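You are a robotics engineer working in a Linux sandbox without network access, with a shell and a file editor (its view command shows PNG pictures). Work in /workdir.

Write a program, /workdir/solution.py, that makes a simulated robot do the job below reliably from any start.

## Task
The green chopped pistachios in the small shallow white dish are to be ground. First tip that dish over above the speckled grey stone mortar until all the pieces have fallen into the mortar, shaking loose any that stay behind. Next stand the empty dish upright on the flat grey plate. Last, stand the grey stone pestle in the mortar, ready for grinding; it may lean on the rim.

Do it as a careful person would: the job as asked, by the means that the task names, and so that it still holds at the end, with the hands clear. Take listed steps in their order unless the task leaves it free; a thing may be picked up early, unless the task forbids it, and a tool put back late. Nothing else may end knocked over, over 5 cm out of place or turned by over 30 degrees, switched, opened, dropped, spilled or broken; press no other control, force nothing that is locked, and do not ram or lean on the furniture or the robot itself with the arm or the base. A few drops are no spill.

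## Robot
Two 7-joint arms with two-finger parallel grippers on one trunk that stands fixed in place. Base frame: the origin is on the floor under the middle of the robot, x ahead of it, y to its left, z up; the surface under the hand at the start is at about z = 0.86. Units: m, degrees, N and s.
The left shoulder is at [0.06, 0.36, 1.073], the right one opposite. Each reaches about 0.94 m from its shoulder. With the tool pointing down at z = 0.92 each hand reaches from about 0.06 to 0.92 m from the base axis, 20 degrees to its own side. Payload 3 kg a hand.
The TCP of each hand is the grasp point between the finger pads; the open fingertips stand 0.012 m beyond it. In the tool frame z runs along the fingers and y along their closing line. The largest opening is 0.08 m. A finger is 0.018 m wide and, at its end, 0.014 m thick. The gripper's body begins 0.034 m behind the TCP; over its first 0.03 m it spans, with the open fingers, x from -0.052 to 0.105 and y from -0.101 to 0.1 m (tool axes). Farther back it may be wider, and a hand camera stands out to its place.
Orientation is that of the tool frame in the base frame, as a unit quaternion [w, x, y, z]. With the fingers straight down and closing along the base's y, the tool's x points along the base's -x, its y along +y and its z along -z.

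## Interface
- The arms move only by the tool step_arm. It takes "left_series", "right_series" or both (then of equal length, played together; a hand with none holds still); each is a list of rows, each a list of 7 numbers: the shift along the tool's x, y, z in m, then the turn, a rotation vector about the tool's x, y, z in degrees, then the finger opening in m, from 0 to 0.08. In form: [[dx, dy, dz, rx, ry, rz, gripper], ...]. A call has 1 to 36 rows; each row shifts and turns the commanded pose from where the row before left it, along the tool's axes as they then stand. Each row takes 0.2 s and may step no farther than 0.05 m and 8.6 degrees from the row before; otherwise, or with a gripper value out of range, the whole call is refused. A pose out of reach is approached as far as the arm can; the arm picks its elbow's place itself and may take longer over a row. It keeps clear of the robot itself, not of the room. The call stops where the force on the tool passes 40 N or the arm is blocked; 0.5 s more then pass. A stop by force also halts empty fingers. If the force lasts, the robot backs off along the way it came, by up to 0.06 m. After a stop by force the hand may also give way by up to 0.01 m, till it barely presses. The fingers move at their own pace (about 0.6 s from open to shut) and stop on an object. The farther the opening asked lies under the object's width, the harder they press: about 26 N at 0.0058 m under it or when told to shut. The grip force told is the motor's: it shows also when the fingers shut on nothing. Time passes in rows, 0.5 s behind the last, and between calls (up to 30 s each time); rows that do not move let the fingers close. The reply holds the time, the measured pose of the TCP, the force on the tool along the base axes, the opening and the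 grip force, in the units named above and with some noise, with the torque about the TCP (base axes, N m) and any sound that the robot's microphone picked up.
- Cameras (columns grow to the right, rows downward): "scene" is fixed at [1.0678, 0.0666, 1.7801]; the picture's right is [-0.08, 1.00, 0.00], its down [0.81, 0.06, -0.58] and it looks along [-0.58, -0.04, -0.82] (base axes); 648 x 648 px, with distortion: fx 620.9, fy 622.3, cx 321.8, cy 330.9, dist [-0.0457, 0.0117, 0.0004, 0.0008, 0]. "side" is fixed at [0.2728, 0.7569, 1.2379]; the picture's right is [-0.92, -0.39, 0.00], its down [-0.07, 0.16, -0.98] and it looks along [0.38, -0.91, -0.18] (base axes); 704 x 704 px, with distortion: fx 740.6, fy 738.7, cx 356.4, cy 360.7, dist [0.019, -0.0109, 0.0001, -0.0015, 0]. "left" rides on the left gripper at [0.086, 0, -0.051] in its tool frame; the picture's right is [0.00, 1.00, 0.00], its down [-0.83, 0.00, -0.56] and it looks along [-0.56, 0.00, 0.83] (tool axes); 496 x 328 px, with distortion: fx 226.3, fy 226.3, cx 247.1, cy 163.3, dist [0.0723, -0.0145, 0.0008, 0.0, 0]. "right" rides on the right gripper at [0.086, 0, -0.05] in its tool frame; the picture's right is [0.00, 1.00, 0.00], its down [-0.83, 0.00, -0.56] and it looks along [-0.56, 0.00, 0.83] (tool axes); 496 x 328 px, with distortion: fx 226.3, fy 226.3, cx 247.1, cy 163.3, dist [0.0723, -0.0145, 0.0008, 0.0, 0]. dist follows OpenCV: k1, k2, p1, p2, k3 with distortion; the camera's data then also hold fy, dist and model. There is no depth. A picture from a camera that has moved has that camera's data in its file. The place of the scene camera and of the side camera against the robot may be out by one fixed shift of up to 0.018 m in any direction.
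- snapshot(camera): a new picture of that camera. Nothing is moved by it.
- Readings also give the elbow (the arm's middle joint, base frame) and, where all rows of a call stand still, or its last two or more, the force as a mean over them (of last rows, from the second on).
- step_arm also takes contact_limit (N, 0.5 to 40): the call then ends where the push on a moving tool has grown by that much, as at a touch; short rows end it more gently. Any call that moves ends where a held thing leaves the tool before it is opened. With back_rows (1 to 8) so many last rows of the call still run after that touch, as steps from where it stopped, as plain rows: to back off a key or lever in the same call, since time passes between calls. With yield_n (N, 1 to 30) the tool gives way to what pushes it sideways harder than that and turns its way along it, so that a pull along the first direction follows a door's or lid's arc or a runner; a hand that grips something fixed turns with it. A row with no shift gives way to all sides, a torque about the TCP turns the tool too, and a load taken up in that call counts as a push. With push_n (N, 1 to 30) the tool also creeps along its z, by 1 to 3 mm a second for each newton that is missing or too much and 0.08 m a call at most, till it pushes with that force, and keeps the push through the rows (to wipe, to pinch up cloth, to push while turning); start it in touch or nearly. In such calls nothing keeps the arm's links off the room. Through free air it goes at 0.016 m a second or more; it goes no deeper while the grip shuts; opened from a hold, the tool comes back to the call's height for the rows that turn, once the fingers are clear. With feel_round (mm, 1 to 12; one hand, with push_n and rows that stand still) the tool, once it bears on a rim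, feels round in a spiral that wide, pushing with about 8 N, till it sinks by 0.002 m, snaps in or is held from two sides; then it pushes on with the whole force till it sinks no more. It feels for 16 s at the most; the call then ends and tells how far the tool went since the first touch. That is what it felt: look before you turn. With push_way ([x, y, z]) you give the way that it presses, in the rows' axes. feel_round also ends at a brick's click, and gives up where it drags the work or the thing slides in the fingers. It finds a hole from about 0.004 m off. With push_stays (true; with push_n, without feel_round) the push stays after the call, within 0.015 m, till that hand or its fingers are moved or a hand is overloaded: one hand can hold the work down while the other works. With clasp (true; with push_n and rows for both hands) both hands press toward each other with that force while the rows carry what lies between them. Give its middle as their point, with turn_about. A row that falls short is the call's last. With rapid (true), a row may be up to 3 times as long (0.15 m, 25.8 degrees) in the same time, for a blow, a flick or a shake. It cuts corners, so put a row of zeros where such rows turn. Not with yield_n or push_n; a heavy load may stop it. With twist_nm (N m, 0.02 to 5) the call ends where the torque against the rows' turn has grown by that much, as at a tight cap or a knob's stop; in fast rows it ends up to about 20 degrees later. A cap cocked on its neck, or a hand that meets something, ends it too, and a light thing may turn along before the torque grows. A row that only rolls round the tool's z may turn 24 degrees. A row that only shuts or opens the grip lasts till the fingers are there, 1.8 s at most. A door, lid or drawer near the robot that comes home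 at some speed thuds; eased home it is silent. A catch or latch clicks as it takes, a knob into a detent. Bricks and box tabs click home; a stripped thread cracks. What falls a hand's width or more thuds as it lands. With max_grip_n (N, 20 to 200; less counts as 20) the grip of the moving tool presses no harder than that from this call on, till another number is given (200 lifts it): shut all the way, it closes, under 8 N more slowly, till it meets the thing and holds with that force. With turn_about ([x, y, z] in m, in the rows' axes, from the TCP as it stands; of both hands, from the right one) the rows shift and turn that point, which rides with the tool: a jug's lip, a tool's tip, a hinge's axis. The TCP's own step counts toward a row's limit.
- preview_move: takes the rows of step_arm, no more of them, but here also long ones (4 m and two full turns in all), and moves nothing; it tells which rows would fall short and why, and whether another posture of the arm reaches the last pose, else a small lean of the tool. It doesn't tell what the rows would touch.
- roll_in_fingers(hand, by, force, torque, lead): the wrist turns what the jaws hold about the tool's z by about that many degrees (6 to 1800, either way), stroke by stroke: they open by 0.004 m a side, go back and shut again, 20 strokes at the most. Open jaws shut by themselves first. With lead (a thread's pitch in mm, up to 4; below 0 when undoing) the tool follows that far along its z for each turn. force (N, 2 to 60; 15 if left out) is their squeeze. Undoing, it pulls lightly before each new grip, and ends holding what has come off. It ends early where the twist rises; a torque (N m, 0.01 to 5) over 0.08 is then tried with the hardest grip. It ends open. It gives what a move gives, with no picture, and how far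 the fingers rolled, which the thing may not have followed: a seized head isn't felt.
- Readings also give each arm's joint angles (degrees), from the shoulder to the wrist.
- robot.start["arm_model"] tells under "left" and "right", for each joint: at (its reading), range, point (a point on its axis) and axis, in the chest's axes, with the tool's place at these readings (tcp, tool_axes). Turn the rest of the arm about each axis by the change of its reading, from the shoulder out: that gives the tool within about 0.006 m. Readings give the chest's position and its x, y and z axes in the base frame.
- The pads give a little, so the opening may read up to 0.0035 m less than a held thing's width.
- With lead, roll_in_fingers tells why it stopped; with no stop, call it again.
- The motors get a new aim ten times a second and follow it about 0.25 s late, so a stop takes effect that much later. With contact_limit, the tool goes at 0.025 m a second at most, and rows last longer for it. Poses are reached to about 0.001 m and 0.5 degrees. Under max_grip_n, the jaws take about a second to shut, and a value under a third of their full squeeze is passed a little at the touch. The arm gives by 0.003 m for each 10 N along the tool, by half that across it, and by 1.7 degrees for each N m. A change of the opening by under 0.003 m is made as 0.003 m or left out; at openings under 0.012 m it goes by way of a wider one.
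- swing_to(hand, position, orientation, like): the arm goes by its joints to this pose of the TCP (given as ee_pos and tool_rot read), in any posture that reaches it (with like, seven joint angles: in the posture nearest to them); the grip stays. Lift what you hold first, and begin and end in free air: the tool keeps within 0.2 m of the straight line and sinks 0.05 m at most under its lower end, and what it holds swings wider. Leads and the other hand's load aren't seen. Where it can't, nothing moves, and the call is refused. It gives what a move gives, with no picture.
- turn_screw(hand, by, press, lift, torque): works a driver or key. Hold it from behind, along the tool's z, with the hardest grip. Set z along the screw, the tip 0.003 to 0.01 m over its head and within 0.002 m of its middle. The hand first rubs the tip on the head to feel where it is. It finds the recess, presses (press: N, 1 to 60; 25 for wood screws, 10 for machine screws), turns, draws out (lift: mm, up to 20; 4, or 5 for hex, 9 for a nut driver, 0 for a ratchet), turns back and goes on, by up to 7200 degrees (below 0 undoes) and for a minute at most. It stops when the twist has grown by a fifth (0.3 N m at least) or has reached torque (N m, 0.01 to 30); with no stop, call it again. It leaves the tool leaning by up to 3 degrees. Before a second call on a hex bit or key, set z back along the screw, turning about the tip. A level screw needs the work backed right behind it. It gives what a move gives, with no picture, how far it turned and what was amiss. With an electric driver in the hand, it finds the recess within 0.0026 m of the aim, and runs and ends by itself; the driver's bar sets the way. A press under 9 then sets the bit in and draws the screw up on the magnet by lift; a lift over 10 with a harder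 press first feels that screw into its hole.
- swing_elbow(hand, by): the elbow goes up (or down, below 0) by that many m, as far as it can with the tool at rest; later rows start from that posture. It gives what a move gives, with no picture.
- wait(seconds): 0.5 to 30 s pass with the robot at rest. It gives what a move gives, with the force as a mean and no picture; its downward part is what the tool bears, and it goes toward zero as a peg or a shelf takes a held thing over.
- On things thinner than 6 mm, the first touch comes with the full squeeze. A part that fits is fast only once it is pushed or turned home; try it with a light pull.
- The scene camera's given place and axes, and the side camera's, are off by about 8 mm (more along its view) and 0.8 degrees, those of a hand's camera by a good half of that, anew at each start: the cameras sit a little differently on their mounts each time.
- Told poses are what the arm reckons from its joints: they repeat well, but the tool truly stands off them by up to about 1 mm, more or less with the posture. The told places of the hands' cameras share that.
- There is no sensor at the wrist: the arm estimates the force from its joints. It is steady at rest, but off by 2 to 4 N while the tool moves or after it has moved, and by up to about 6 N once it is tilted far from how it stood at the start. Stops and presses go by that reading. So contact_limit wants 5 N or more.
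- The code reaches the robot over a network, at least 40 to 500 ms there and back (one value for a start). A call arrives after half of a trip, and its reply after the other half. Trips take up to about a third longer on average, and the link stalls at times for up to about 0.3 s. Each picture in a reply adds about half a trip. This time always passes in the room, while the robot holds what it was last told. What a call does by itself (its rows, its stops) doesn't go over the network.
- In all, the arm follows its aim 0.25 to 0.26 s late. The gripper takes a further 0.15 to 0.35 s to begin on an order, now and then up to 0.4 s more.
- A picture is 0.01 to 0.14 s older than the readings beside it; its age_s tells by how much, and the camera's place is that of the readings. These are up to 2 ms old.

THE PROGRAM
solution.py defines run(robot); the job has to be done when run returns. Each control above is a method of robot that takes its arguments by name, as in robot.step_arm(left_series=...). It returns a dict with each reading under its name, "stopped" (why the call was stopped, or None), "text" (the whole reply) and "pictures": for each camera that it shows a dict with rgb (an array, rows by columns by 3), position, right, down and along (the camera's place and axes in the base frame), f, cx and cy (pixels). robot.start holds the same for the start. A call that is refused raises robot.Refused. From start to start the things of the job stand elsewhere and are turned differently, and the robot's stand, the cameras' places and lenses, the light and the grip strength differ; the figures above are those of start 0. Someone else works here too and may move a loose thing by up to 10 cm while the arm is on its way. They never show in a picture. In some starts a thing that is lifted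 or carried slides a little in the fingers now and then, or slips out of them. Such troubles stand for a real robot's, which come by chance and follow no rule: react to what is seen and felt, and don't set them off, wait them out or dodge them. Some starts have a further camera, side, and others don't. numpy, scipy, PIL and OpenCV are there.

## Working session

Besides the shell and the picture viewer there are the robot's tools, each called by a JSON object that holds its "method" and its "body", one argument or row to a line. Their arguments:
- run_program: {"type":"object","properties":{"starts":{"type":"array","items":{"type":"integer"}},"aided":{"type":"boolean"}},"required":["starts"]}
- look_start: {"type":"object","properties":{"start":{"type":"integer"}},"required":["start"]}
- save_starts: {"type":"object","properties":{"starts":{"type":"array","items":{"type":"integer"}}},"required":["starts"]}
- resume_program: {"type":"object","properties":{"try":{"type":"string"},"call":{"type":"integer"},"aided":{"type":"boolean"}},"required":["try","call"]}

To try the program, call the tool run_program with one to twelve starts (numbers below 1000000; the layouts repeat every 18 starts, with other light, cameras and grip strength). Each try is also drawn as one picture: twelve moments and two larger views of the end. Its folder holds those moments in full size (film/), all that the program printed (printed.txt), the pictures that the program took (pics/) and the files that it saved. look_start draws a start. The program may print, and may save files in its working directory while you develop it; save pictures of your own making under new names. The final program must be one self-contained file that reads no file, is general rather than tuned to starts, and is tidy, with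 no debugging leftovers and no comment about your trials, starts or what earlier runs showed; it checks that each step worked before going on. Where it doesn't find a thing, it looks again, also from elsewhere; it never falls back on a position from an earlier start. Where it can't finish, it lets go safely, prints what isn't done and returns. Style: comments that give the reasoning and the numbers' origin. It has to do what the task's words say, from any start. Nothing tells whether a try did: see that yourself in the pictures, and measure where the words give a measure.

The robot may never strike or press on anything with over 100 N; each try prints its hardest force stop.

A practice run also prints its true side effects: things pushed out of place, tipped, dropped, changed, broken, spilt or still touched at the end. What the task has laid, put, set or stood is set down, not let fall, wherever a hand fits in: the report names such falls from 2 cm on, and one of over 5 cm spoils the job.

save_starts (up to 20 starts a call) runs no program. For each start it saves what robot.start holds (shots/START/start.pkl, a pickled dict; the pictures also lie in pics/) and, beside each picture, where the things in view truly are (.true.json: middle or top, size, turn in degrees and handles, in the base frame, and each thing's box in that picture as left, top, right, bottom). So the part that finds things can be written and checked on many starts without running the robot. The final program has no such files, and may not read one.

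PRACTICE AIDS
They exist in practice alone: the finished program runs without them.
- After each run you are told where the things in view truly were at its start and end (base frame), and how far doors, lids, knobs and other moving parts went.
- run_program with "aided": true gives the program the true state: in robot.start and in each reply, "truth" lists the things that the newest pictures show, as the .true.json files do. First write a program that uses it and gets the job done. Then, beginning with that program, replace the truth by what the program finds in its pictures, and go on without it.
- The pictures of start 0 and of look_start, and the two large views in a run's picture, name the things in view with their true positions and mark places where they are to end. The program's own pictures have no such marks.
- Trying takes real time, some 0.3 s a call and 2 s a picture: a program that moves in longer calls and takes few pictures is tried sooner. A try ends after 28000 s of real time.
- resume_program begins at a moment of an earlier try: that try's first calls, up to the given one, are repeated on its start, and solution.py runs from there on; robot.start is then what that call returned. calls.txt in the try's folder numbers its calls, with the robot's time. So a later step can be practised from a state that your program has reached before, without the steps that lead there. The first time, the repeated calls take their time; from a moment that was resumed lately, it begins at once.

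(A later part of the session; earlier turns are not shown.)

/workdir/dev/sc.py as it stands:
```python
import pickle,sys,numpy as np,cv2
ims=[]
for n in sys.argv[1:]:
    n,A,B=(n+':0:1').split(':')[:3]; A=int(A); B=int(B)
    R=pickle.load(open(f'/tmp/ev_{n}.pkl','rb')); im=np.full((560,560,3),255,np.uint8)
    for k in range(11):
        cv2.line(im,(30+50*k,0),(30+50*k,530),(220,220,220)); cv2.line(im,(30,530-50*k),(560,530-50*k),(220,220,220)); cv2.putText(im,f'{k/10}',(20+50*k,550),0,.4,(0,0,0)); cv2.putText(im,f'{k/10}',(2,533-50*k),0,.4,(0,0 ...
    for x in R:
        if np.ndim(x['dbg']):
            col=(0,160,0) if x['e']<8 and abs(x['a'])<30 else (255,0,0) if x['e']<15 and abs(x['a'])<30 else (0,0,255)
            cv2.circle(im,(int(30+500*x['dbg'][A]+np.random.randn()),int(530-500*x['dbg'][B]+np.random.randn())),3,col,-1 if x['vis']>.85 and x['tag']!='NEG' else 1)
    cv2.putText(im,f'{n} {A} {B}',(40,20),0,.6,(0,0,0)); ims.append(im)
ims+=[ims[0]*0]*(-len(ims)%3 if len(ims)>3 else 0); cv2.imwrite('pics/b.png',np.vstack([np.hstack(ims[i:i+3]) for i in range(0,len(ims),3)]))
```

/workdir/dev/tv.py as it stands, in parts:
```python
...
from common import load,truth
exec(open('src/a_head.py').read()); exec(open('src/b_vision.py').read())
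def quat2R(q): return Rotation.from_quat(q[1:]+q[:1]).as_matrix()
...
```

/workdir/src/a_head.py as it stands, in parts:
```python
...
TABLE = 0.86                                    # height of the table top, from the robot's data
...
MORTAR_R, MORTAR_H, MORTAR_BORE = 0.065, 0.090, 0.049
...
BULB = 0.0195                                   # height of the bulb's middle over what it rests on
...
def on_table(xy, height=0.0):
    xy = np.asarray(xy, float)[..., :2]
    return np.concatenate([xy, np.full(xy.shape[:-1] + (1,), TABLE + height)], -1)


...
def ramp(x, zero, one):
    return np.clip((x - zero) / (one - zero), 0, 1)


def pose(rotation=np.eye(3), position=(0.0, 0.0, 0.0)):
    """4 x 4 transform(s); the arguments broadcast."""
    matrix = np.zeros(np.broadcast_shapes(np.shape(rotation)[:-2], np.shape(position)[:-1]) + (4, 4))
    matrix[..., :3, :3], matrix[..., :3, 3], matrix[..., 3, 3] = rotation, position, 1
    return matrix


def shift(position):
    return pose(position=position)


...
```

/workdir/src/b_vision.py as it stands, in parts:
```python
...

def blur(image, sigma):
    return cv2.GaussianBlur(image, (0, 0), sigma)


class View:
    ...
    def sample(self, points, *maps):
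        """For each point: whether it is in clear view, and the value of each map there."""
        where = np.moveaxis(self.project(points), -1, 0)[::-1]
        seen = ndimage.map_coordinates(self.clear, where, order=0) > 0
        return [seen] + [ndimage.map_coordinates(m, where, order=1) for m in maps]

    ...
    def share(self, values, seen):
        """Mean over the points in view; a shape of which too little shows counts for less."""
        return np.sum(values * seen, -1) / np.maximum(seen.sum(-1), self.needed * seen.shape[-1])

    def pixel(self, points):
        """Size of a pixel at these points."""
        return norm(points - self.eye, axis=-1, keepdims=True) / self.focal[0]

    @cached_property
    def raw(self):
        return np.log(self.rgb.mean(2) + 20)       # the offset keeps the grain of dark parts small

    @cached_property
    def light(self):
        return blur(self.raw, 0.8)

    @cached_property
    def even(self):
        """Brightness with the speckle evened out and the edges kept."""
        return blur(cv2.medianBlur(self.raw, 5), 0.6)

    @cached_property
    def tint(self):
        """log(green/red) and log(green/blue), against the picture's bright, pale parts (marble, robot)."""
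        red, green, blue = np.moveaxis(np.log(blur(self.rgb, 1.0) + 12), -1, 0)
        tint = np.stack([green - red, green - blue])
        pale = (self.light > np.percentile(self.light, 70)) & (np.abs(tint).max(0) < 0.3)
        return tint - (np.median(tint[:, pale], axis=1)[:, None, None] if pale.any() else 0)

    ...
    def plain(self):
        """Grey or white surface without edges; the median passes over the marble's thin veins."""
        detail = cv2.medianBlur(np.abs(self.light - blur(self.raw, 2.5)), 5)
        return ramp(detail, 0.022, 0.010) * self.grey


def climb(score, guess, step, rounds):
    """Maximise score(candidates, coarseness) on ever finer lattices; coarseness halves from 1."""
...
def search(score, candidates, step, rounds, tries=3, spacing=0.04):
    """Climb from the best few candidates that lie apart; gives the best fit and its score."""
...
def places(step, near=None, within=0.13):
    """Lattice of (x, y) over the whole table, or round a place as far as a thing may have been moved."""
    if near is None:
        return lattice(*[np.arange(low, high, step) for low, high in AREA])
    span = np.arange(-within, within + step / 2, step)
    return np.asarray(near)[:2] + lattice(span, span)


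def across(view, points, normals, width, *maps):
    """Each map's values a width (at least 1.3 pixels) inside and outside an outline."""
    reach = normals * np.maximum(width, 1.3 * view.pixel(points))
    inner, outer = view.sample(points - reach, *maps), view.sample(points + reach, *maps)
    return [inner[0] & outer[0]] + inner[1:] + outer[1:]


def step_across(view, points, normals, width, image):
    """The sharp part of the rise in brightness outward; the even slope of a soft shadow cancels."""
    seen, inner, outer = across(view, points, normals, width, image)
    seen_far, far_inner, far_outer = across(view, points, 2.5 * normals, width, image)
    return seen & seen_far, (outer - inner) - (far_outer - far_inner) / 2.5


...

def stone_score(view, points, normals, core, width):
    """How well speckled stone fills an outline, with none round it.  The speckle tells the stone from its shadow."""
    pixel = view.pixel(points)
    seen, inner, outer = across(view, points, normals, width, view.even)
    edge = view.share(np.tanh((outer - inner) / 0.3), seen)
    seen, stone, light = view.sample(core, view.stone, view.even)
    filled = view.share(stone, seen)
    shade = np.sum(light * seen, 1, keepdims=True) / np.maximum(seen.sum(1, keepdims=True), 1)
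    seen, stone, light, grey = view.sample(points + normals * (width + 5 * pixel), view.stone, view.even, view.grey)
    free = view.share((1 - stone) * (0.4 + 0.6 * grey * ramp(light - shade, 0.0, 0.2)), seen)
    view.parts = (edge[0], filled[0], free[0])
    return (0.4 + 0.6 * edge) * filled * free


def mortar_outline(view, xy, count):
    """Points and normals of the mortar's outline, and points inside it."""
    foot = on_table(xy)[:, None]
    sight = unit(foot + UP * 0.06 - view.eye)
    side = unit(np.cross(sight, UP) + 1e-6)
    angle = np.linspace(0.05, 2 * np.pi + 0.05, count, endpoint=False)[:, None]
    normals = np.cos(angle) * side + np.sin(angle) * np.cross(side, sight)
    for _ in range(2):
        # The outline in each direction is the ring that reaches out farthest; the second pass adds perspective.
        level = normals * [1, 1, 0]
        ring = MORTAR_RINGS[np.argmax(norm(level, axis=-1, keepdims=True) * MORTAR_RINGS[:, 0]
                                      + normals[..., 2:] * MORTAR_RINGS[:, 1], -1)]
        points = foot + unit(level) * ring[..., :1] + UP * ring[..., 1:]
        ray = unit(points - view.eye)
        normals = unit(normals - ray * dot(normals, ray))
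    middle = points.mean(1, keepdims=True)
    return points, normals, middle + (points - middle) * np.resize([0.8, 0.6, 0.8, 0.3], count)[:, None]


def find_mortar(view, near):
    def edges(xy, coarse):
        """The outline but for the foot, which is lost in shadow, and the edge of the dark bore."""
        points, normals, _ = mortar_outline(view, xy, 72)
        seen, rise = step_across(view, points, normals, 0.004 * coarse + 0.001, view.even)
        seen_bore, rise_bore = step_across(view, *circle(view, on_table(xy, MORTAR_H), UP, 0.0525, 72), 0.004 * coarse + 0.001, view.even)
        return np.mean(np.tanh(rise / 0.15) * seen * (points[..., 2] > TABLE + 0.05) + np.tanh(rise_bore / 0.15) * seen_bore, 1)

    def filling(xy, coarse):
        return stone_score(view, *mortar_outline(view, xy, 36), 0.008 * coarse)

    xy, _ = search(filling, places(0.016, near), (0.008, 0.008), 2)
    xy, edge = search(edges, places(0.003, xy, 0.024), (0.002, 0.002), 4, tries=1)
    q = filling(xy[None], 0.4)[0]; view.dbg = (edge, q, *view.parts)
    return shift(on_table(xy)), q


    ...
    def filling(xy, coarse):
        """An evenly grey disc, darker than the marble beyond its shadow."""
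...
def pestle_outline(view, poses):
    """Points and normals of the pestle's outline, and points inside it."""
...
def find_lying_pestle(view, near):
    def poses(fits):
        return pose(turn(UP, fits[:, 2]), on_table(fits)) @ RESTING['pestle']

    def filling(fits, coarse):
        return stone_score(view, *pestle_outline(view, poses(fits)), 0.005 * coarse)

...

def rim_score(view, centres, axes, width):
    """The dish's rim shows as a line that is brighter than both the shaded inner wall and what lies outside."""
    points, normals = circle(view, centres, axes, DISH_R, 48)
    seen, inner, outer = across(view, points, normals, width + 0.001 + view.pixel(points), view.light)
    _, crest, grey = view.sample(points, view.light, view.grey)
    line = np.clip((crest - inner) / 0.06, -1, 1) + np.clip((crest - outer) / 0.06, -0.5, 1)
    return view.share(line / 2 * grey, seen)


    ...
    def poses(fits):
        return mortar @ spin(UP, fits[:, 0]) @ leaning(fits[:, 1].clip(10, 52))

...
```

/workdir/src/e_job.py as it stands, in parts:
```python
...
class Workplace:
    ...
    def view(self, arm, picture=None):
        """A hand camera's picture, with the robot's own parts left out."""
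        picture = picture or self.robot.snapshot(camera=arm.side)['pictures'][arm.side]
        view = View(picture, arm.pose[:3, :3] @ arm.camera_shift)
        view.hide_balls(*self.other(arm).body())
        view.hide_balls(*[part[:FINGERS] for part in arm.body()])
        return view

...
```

View /workdir/pics/a.png

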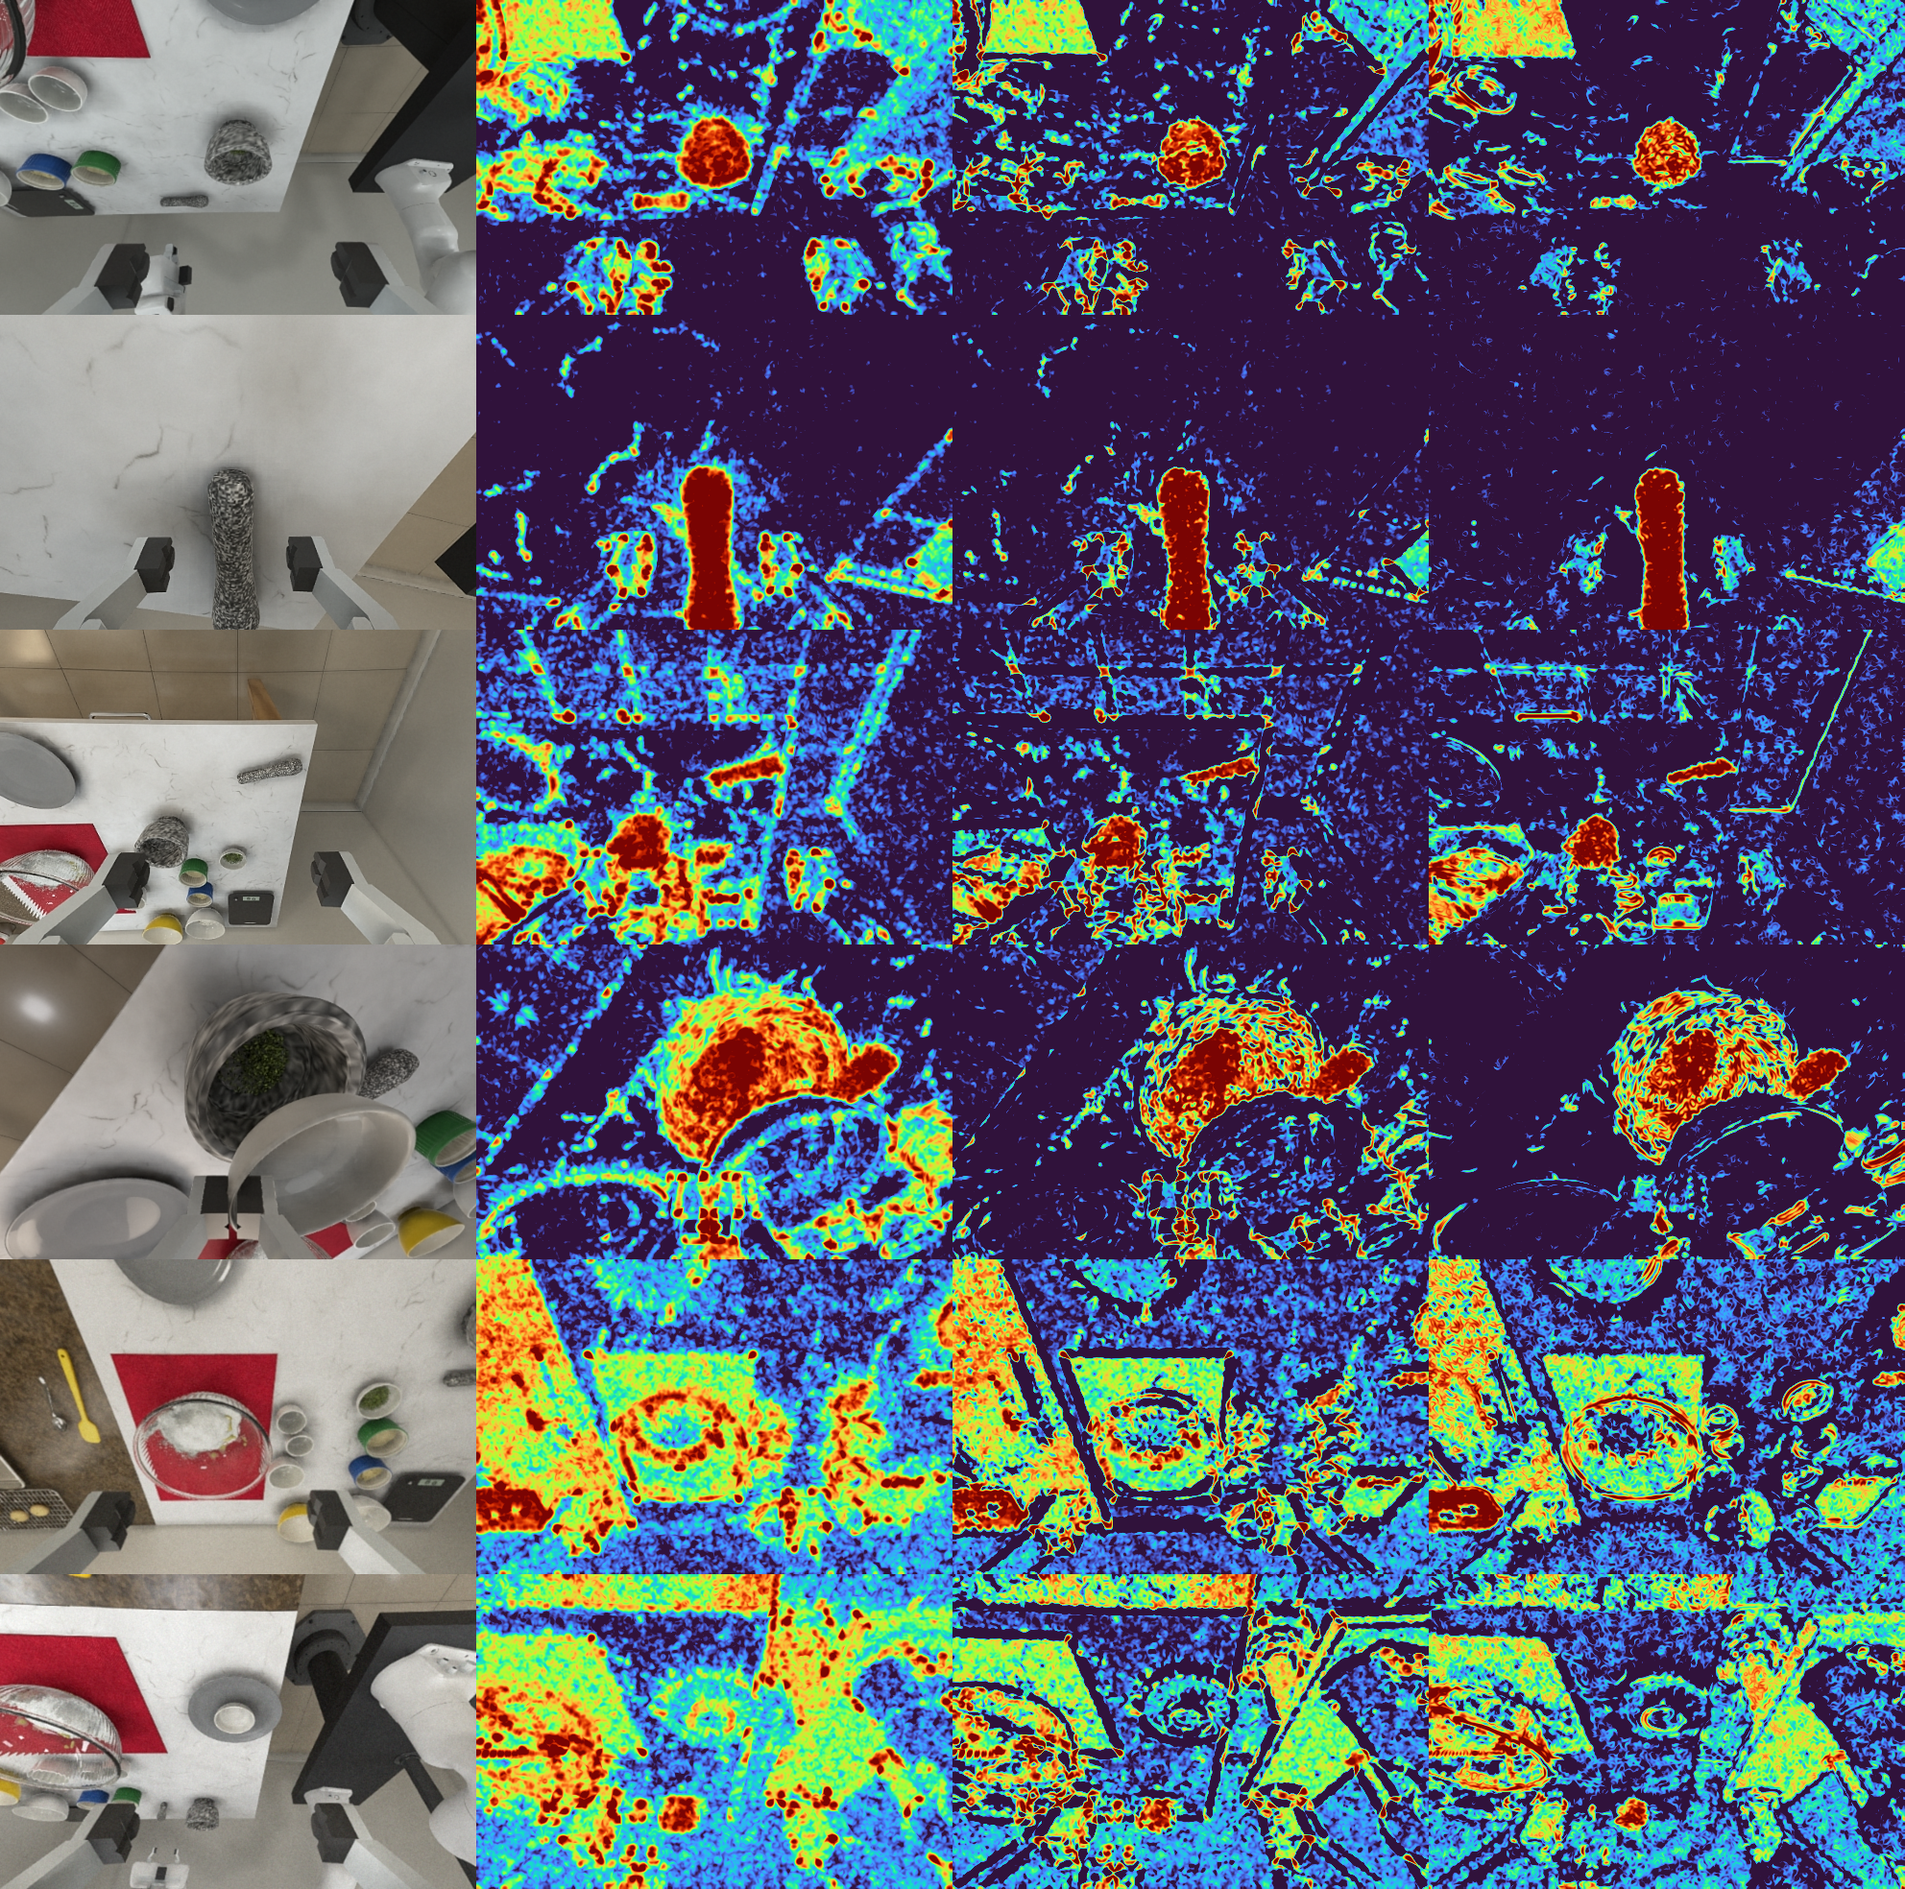

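```bash
cd /workdir && python3 - <<'E'
s=open('src/b_vision.py').read()
a=s.index('    @cached_property\n    def stone('); b=s.index('    @cached_property\n    def plain(')
s=s[:a]+'''    @cached_property
    def speckle(self):
        """Contrast of light and dark specks side by side, which no edge or shadow has, less the camera's grain."""
        fine, window = blur(self.raw, 0.7), np.ones((KW, KW), np.uint8)
        specks = np.minimum(*[blur(cv2.morphologyEx(fine, kind, window), KS) for kind in (cv2.MORPH_TOPHAT, cv2.MORPH_BLACKHAT)])
        level = np.exp(self.even)
        return np.maximum(specks - 1.5 * np.median(specks * level) / level, 0)

    @cached_property
    def stone(self):
        return ramp(self.speckle, 0.004, 0.02) * self.grey

'''+s[b:]
s=s.replace("def blur(","import os; KW=int(os.environ.get('KW',7)); KS=float(os.environ.get('KS',1.5))\ndef blur(",1)
a=s.index('def stone_score('); b=s.index('def mortar_outline(')
s=s[:a]+'''def stone_score(view, points, normals, core, width):
    """How well speckled stone fills an outline, with none round it."""
    seen, stone = view.sample(core, view.stone)
    filled = view.share(stone, seen)
    seen, stone, grey = view.sample(points + normals * (width + 4 * view.pixel(points)), view.stone, view.grey)
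    free = view.share((1 - stone) * (0.5 + 0.5 * grey), seen)
    view.parts = (0, filled[0], free[0])
    return filled * free


def stone_evidence(view, points, normals, core, width):
    """Signs for an outline less signs against it, so that nothing is gained by sliding it into or out of view.

    The speckle tells the stone from its shadow; the sharp edge helps where a far camera blurs the speckle away.
    """
    seen, inner, outer = across(view, points, 2 * normals, width, view.speckle)
    signs = seen * ((inner - outer) / (inner + outer + 0.01) - 0.3)
    seen, rise = step_across(view, points, normals, width, view.even)
    signs += 0.6 * seen * np.tanh(rise / 0.12)
    seen, stone = view.sample(core, view.stone)
    return signs.mean(1) + np.mean(seen * (stone - 0.5), 1)


'''+s[b:]
a=s.index('    def filling(fits, coarse):'); b=s.index('def rim_score(')
s=s[:a]+'''    def evidence(fits, coarse):
        return stone_evidence(view, *pestle_outline(view, poses(fits)), 0.003 * coarse)

    spots = places(0.008, near)
    seen, stone = view.sample(on_table(spots, BULB), view.stone)
    spots = spots[seen & (stone > 0.4)]
    if not len(spots):
        return pose(), 0.0
    angles = np.arange(0.0, 180, 12)
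    fit, _ = search(evidence, np.column_stack([np.repeat(spots, len(angles), 0), np.tile(angles, len(spots))]), (0.004, 0.004, 5), 2)
    fit, score = max((climb(evidence, fit + [0, 0, about], (0.004, 0.004, 5), 4) for about in (0, 180)), key=lambda fit: fit[1])
    q = stone_score(view, *pestle_outline(view, poses(fit[None])), 0.002)[0]; view.dbg = (score / 2, q, *view.parts)
    return poses(fit[None])[0], score


'''+s[b:]
s=s.replace("xy, _ = search(filling, places(0.016, near), (0.008, 0.008), 2)","xy, _ = search(lambda xy, coarse: stone_evidence(view, *mortar_outline(view, xy, 36), 0.005 * coarse), places(0.016, near), (0.008, 0.008), 2)")
s=s.replace("q = filling(xy[None], 0.4)[0]; view.dbg = (edge, q, *view.parts)\n    return shift(on_table(xy)), q\n","q = filling(xy[None], 0.4)[0]; view.dbg = (edge, q, stone_evidence(view, *mortar_outline(view, xy[None], 36), 0.002)[0] / 2, *view.parts[1:])\n    return shift(on_table(xy)), q\n")
open('src/b_vision.py','w').write(s)
E
export OMP_NUM_THREADS=1 NEG=1; for KW in 5 7; do export KW; for n in mortar pestle; do python3 dev/ev.py $n "e>7 and vis>.6 and tag!='NEG' and r[0]!='S'"; done; done; python3 dev/sc.py mortar:0:1 mortar:2:1 mortar:3:4 pestle:0:1 pestle:3:4
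```

```text
NEG                    good 0 q e | bad 336 (vis 0) q[0.26 0.26 0.3 ] cpu 0.3
own<pour               good 34 q[0.   0.07 0.27] e[ 2.5  5.4 14.7] | bad 20 (vis 9) q[0.23 0.23 0.24] cpu 0.2
own<sp                 good 21 q[0.1  0.19 0.42] e[1.3 5.2 6.6] | bad 7 (vis 0) q[0. 0. 0.] cpu 0.1
pour                   good 42 q[0.48 0.75 0.86] e[4.  6.7 8.4] | bad 12 (vis 0) q[0.39 0.55 0.59] cpu 0.1
shot                   good 114 q[0.19 0.51 0.78] e[3.2 5.6 8.7] | bad 2 (vis 1) q[0.03 0.03] cpu 0.3
sp                     good 45 q[0.22 0.38 0.83] e[ 3.3  7.6 10.2] | bad 3 (vis 0) q[0. 0. 0.] cpu 0.1
survey                 good 36 q[0.19 0.6  0.79] e[3.1 5.2 8.7] | bad 0 (vis 0) q[] cpu 0.3
25 shown
NEG                    good 1 q[0. 0. 0.] e[7.9 7.9 7.9] [14.4 14.4]| bad 249 (vis 0) q[1.14 1.14 1.15] cpu 0.5
locate                 good 18 q[0.53 0.76 1.11] e[ 2.8  7.3 13.5] [1.6 6.3]| bad 6 (vis 6) q[1.02 1.02 1.21] cpu 0.2
shot                   good 89 q[0.53 0.75 1.11] e[ 4.2  9.2 14.6] [0.8 3. ]| bad 27 (vis 10) q[1.14 1.15 1.5 ] cpu 0.6
survey                 good 28 q[0.75 0.92 1.13] e[ 4.   8.  14.5] [0.8 2.8]| bad 8 (vis 3) q[0.99 1.14 1.5 ] cpu 0.5
take<slide_pestle<sp   good 10 q[0.55 0.76 0.99] e[2.4 4.3 6.7] [1.3 4.4]| bad 0 (vis 0) q[] cpu 0.2
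take<sp                good 63 q[0.25 0.74 0.96] e[ 3.5  6.9 10.9] [1.3 5.7]| bad 1 (vis 0) q[0.39] cpu 0.2
22 shown
NEG                    good 0 q e | bad 336 (vis 0) q[0.37 0.39 0.39] cpu 0.3
own<pour               good 50 q[0.02 0.08 0.36] e[2.4 4.9 6.3] | bad 4 (vis 0) q[0.01 0.02 0.24] cpu 0.1
own<sp                 good 21 q[0.17 0.27 0.47] e[1.3 5.2 6.6] | bad 7 (vis 0) q[0. 0. 0.] cpu 0.1
pour                   good 42 q[0.61 0.79 0.89] e[4.  6.7 8.4] | bad 12 (vis 0) q[0.49 0.6  0.67] cpu 0.1
shot                   good 115 q[0.22 0.6  0.82] e[3.1 5.6 8.7] | bad 1 (vis 0) q[0.04] cpu 0.3
sp                     good 47 q[0.   0.42 0.86] e[ 3.4  7.8 13.7] | bad 1 (vis 0) q[0.] cpu 0.1
survey                 good 36 q[0.22 0.7  0.84] e[3.1 5.2 8.7] | bad 0 (vis 0) q[] cpu 0.3
13 shown
NEG                    good 0 q e | bad 250 (vis 0) q[1.1  1.12 1.12] cpu 0.6
locate                 good 17 q[0.55 0.98 1.15] e[ 3.   4.4 12.2] [1.8 6.3]| bad 7 (vis 7) q[1.18 1.18 1.27] cpu 0.1
shot                   good 86 q[0.76 0.98 1.23] e[ 4.   8.9 14.1] [0.8 3.8]| bad 30 (vis 13) q[1.1  1.12 1.44] cpu 0.7
survey                 good 28 q[0.76 1.07 1.22] e[ 3.9  7.6 14.1] [0.8 2.8]| bad 8 (vis 3) q[1.   1.1  1.44] cpu 0.5
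take<slide_pestle<sp   good 9 q[0.88 0.91 1.08] e[1.8 3.7 4.3] [1.2 2.1]| bad 1 (vis 0) q[0.56] cpu 0.2
take<sp                good 62 q[0.63 0.79 1.01] e[ 3.6  7.7 13.8] [1.1 6.1]| bad 2 (vis 0) q[0.13 0.39] cpu 0.2
24 shown
```

View /workdir/pics/b.png

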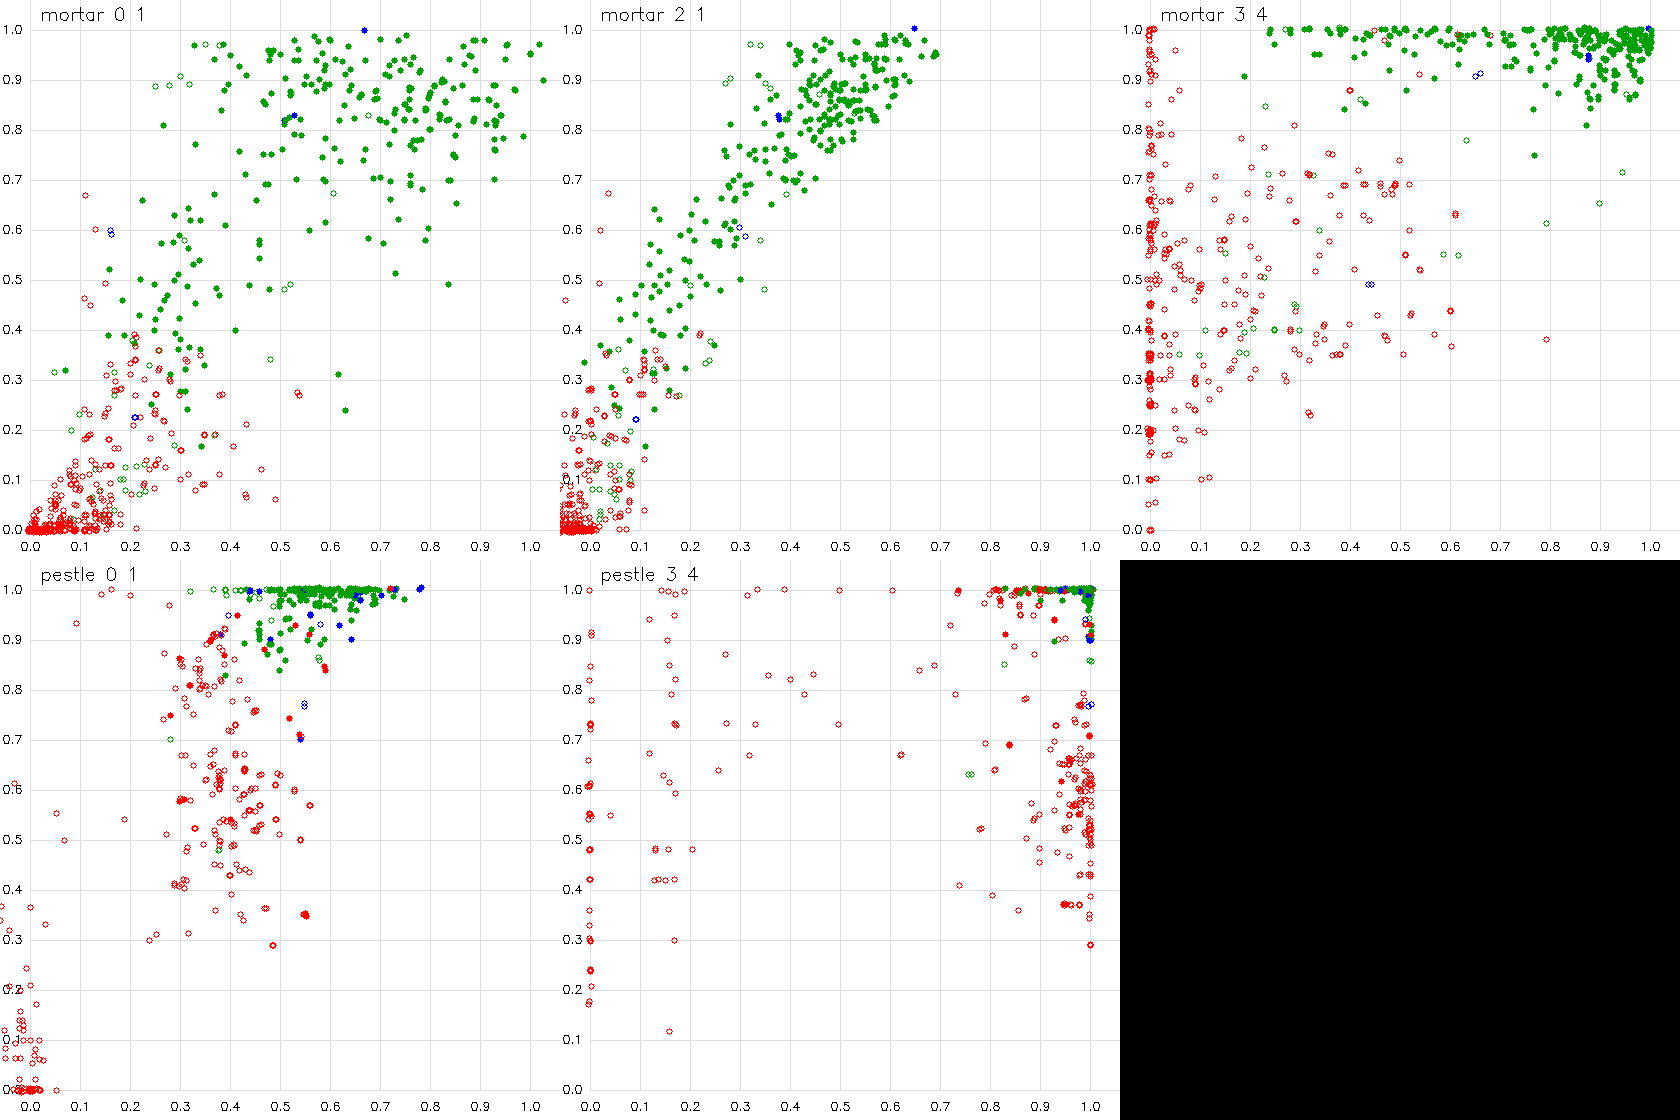

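```bash
cd /workdir && python3 - <<'E'
s=open('src/b_vision.py').read()
s=s.replace("""        fine, window = blur(self.raw, 0.7), np.ones((KW, KW), np.uint8)
""","""        size = np.clip(KW * .001 * self.focal[0] / max(self.eye[2] - TABLE - MORTAR_H, 0.05), 7, 21)     # specks are up to 0.01 m wide
        fine, window = blur(self.raw, 0.7), np.ones((int(size) | 1,) * 2, np.uint8)
""")
open('src/b_vision.py','w').write(s)
E
export OMP_NUM_THREADS=1 NEG=1 KW=9; python3 dev/ev.py mortar; python3 dev/ev.py pestle "(dbg[1]>.8 and (e>12 or abs(a)>20) and (r[0]!='S' or tag!='NEG' or int(r[2:])%3==0)) or (vis>.7 and dist<.3 and e>7 and tag!='NEG')"
```

```text
NEG                    good 0 q e | bad 336 (vis 0) q[0.37 0.39 0.39] cpu 0.3
own<pour               good 53 q[0.07 0.1  0.52] e[2.4 5.2 6.3] | bad 1 (vis 0) q[0.2] cpu 0.2
own<sp                 good 21 q[0.21 0.34 0.52] e[1.3 5.2 6.6] | bad 7 (vis 0) q[0.   0.01 0.04] cpu 0.1
pour                   good 42 q[0.61 0.81 0.89] e[4.  6.7 8.4] | bad 12 (vis 0) q[0.52 0.64 0.67] cpu 0.1
shot                   good 115 q[0.22 0.6  0.82] e[3.1 5.6 8.7] | bad 1 (vis 0) q[0.04] cpu 0.3
sp                     good 47 q[0.   0.55 0.85] e[ 3.4  7.8 13.7] | bad 1 (vis 0) q[0.] cpu 0.1
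survey                 good 36 q[0.22 0.7  0.84] e[3.1 5.2 8.7] | bad 0 (vis 0) q[] cpu 0.3
NEG                    good 0 q e | bad 250 (vis 0) q[1.1  1.12 1.12] cpu 0.6
locate                 good 18 q[0.56 1.04 1.17] e[ 3.1  7.2 14.8] [1.6 6.3]| bad 6 (vis 6) q[1.06 1.25 1.31] cpu 0.2
shot                   good 86 q[0.76 0.98 1.23] e[ 4.   8.9 14.1] [0.8 3.8]| bad 30 (vis 13) q[1.1  1.12 1.44] cpu 0.6
survey                 good 28 q[0.76 1.07 1.22] e[ 3.9  7.6 14.1] [0.8 2.8]| bad 8 (vis 3) q[1.   1.1  1.44] cpu 0.6
take<slide_pestle<sp   good 9 q[0.62 0.86 1.07] e[2.2 4.8 9.8] [1.  4.4]| bad 1 (vis 0) q[0.8] cpu 0.2
take<sp                good 63 q[0.56 0.83 1.06] e[ 3.6  6.  14.3] [1.3 5.7]| bad 1 (vis 0) q[0.21] cpu 0.2
50 shown
```

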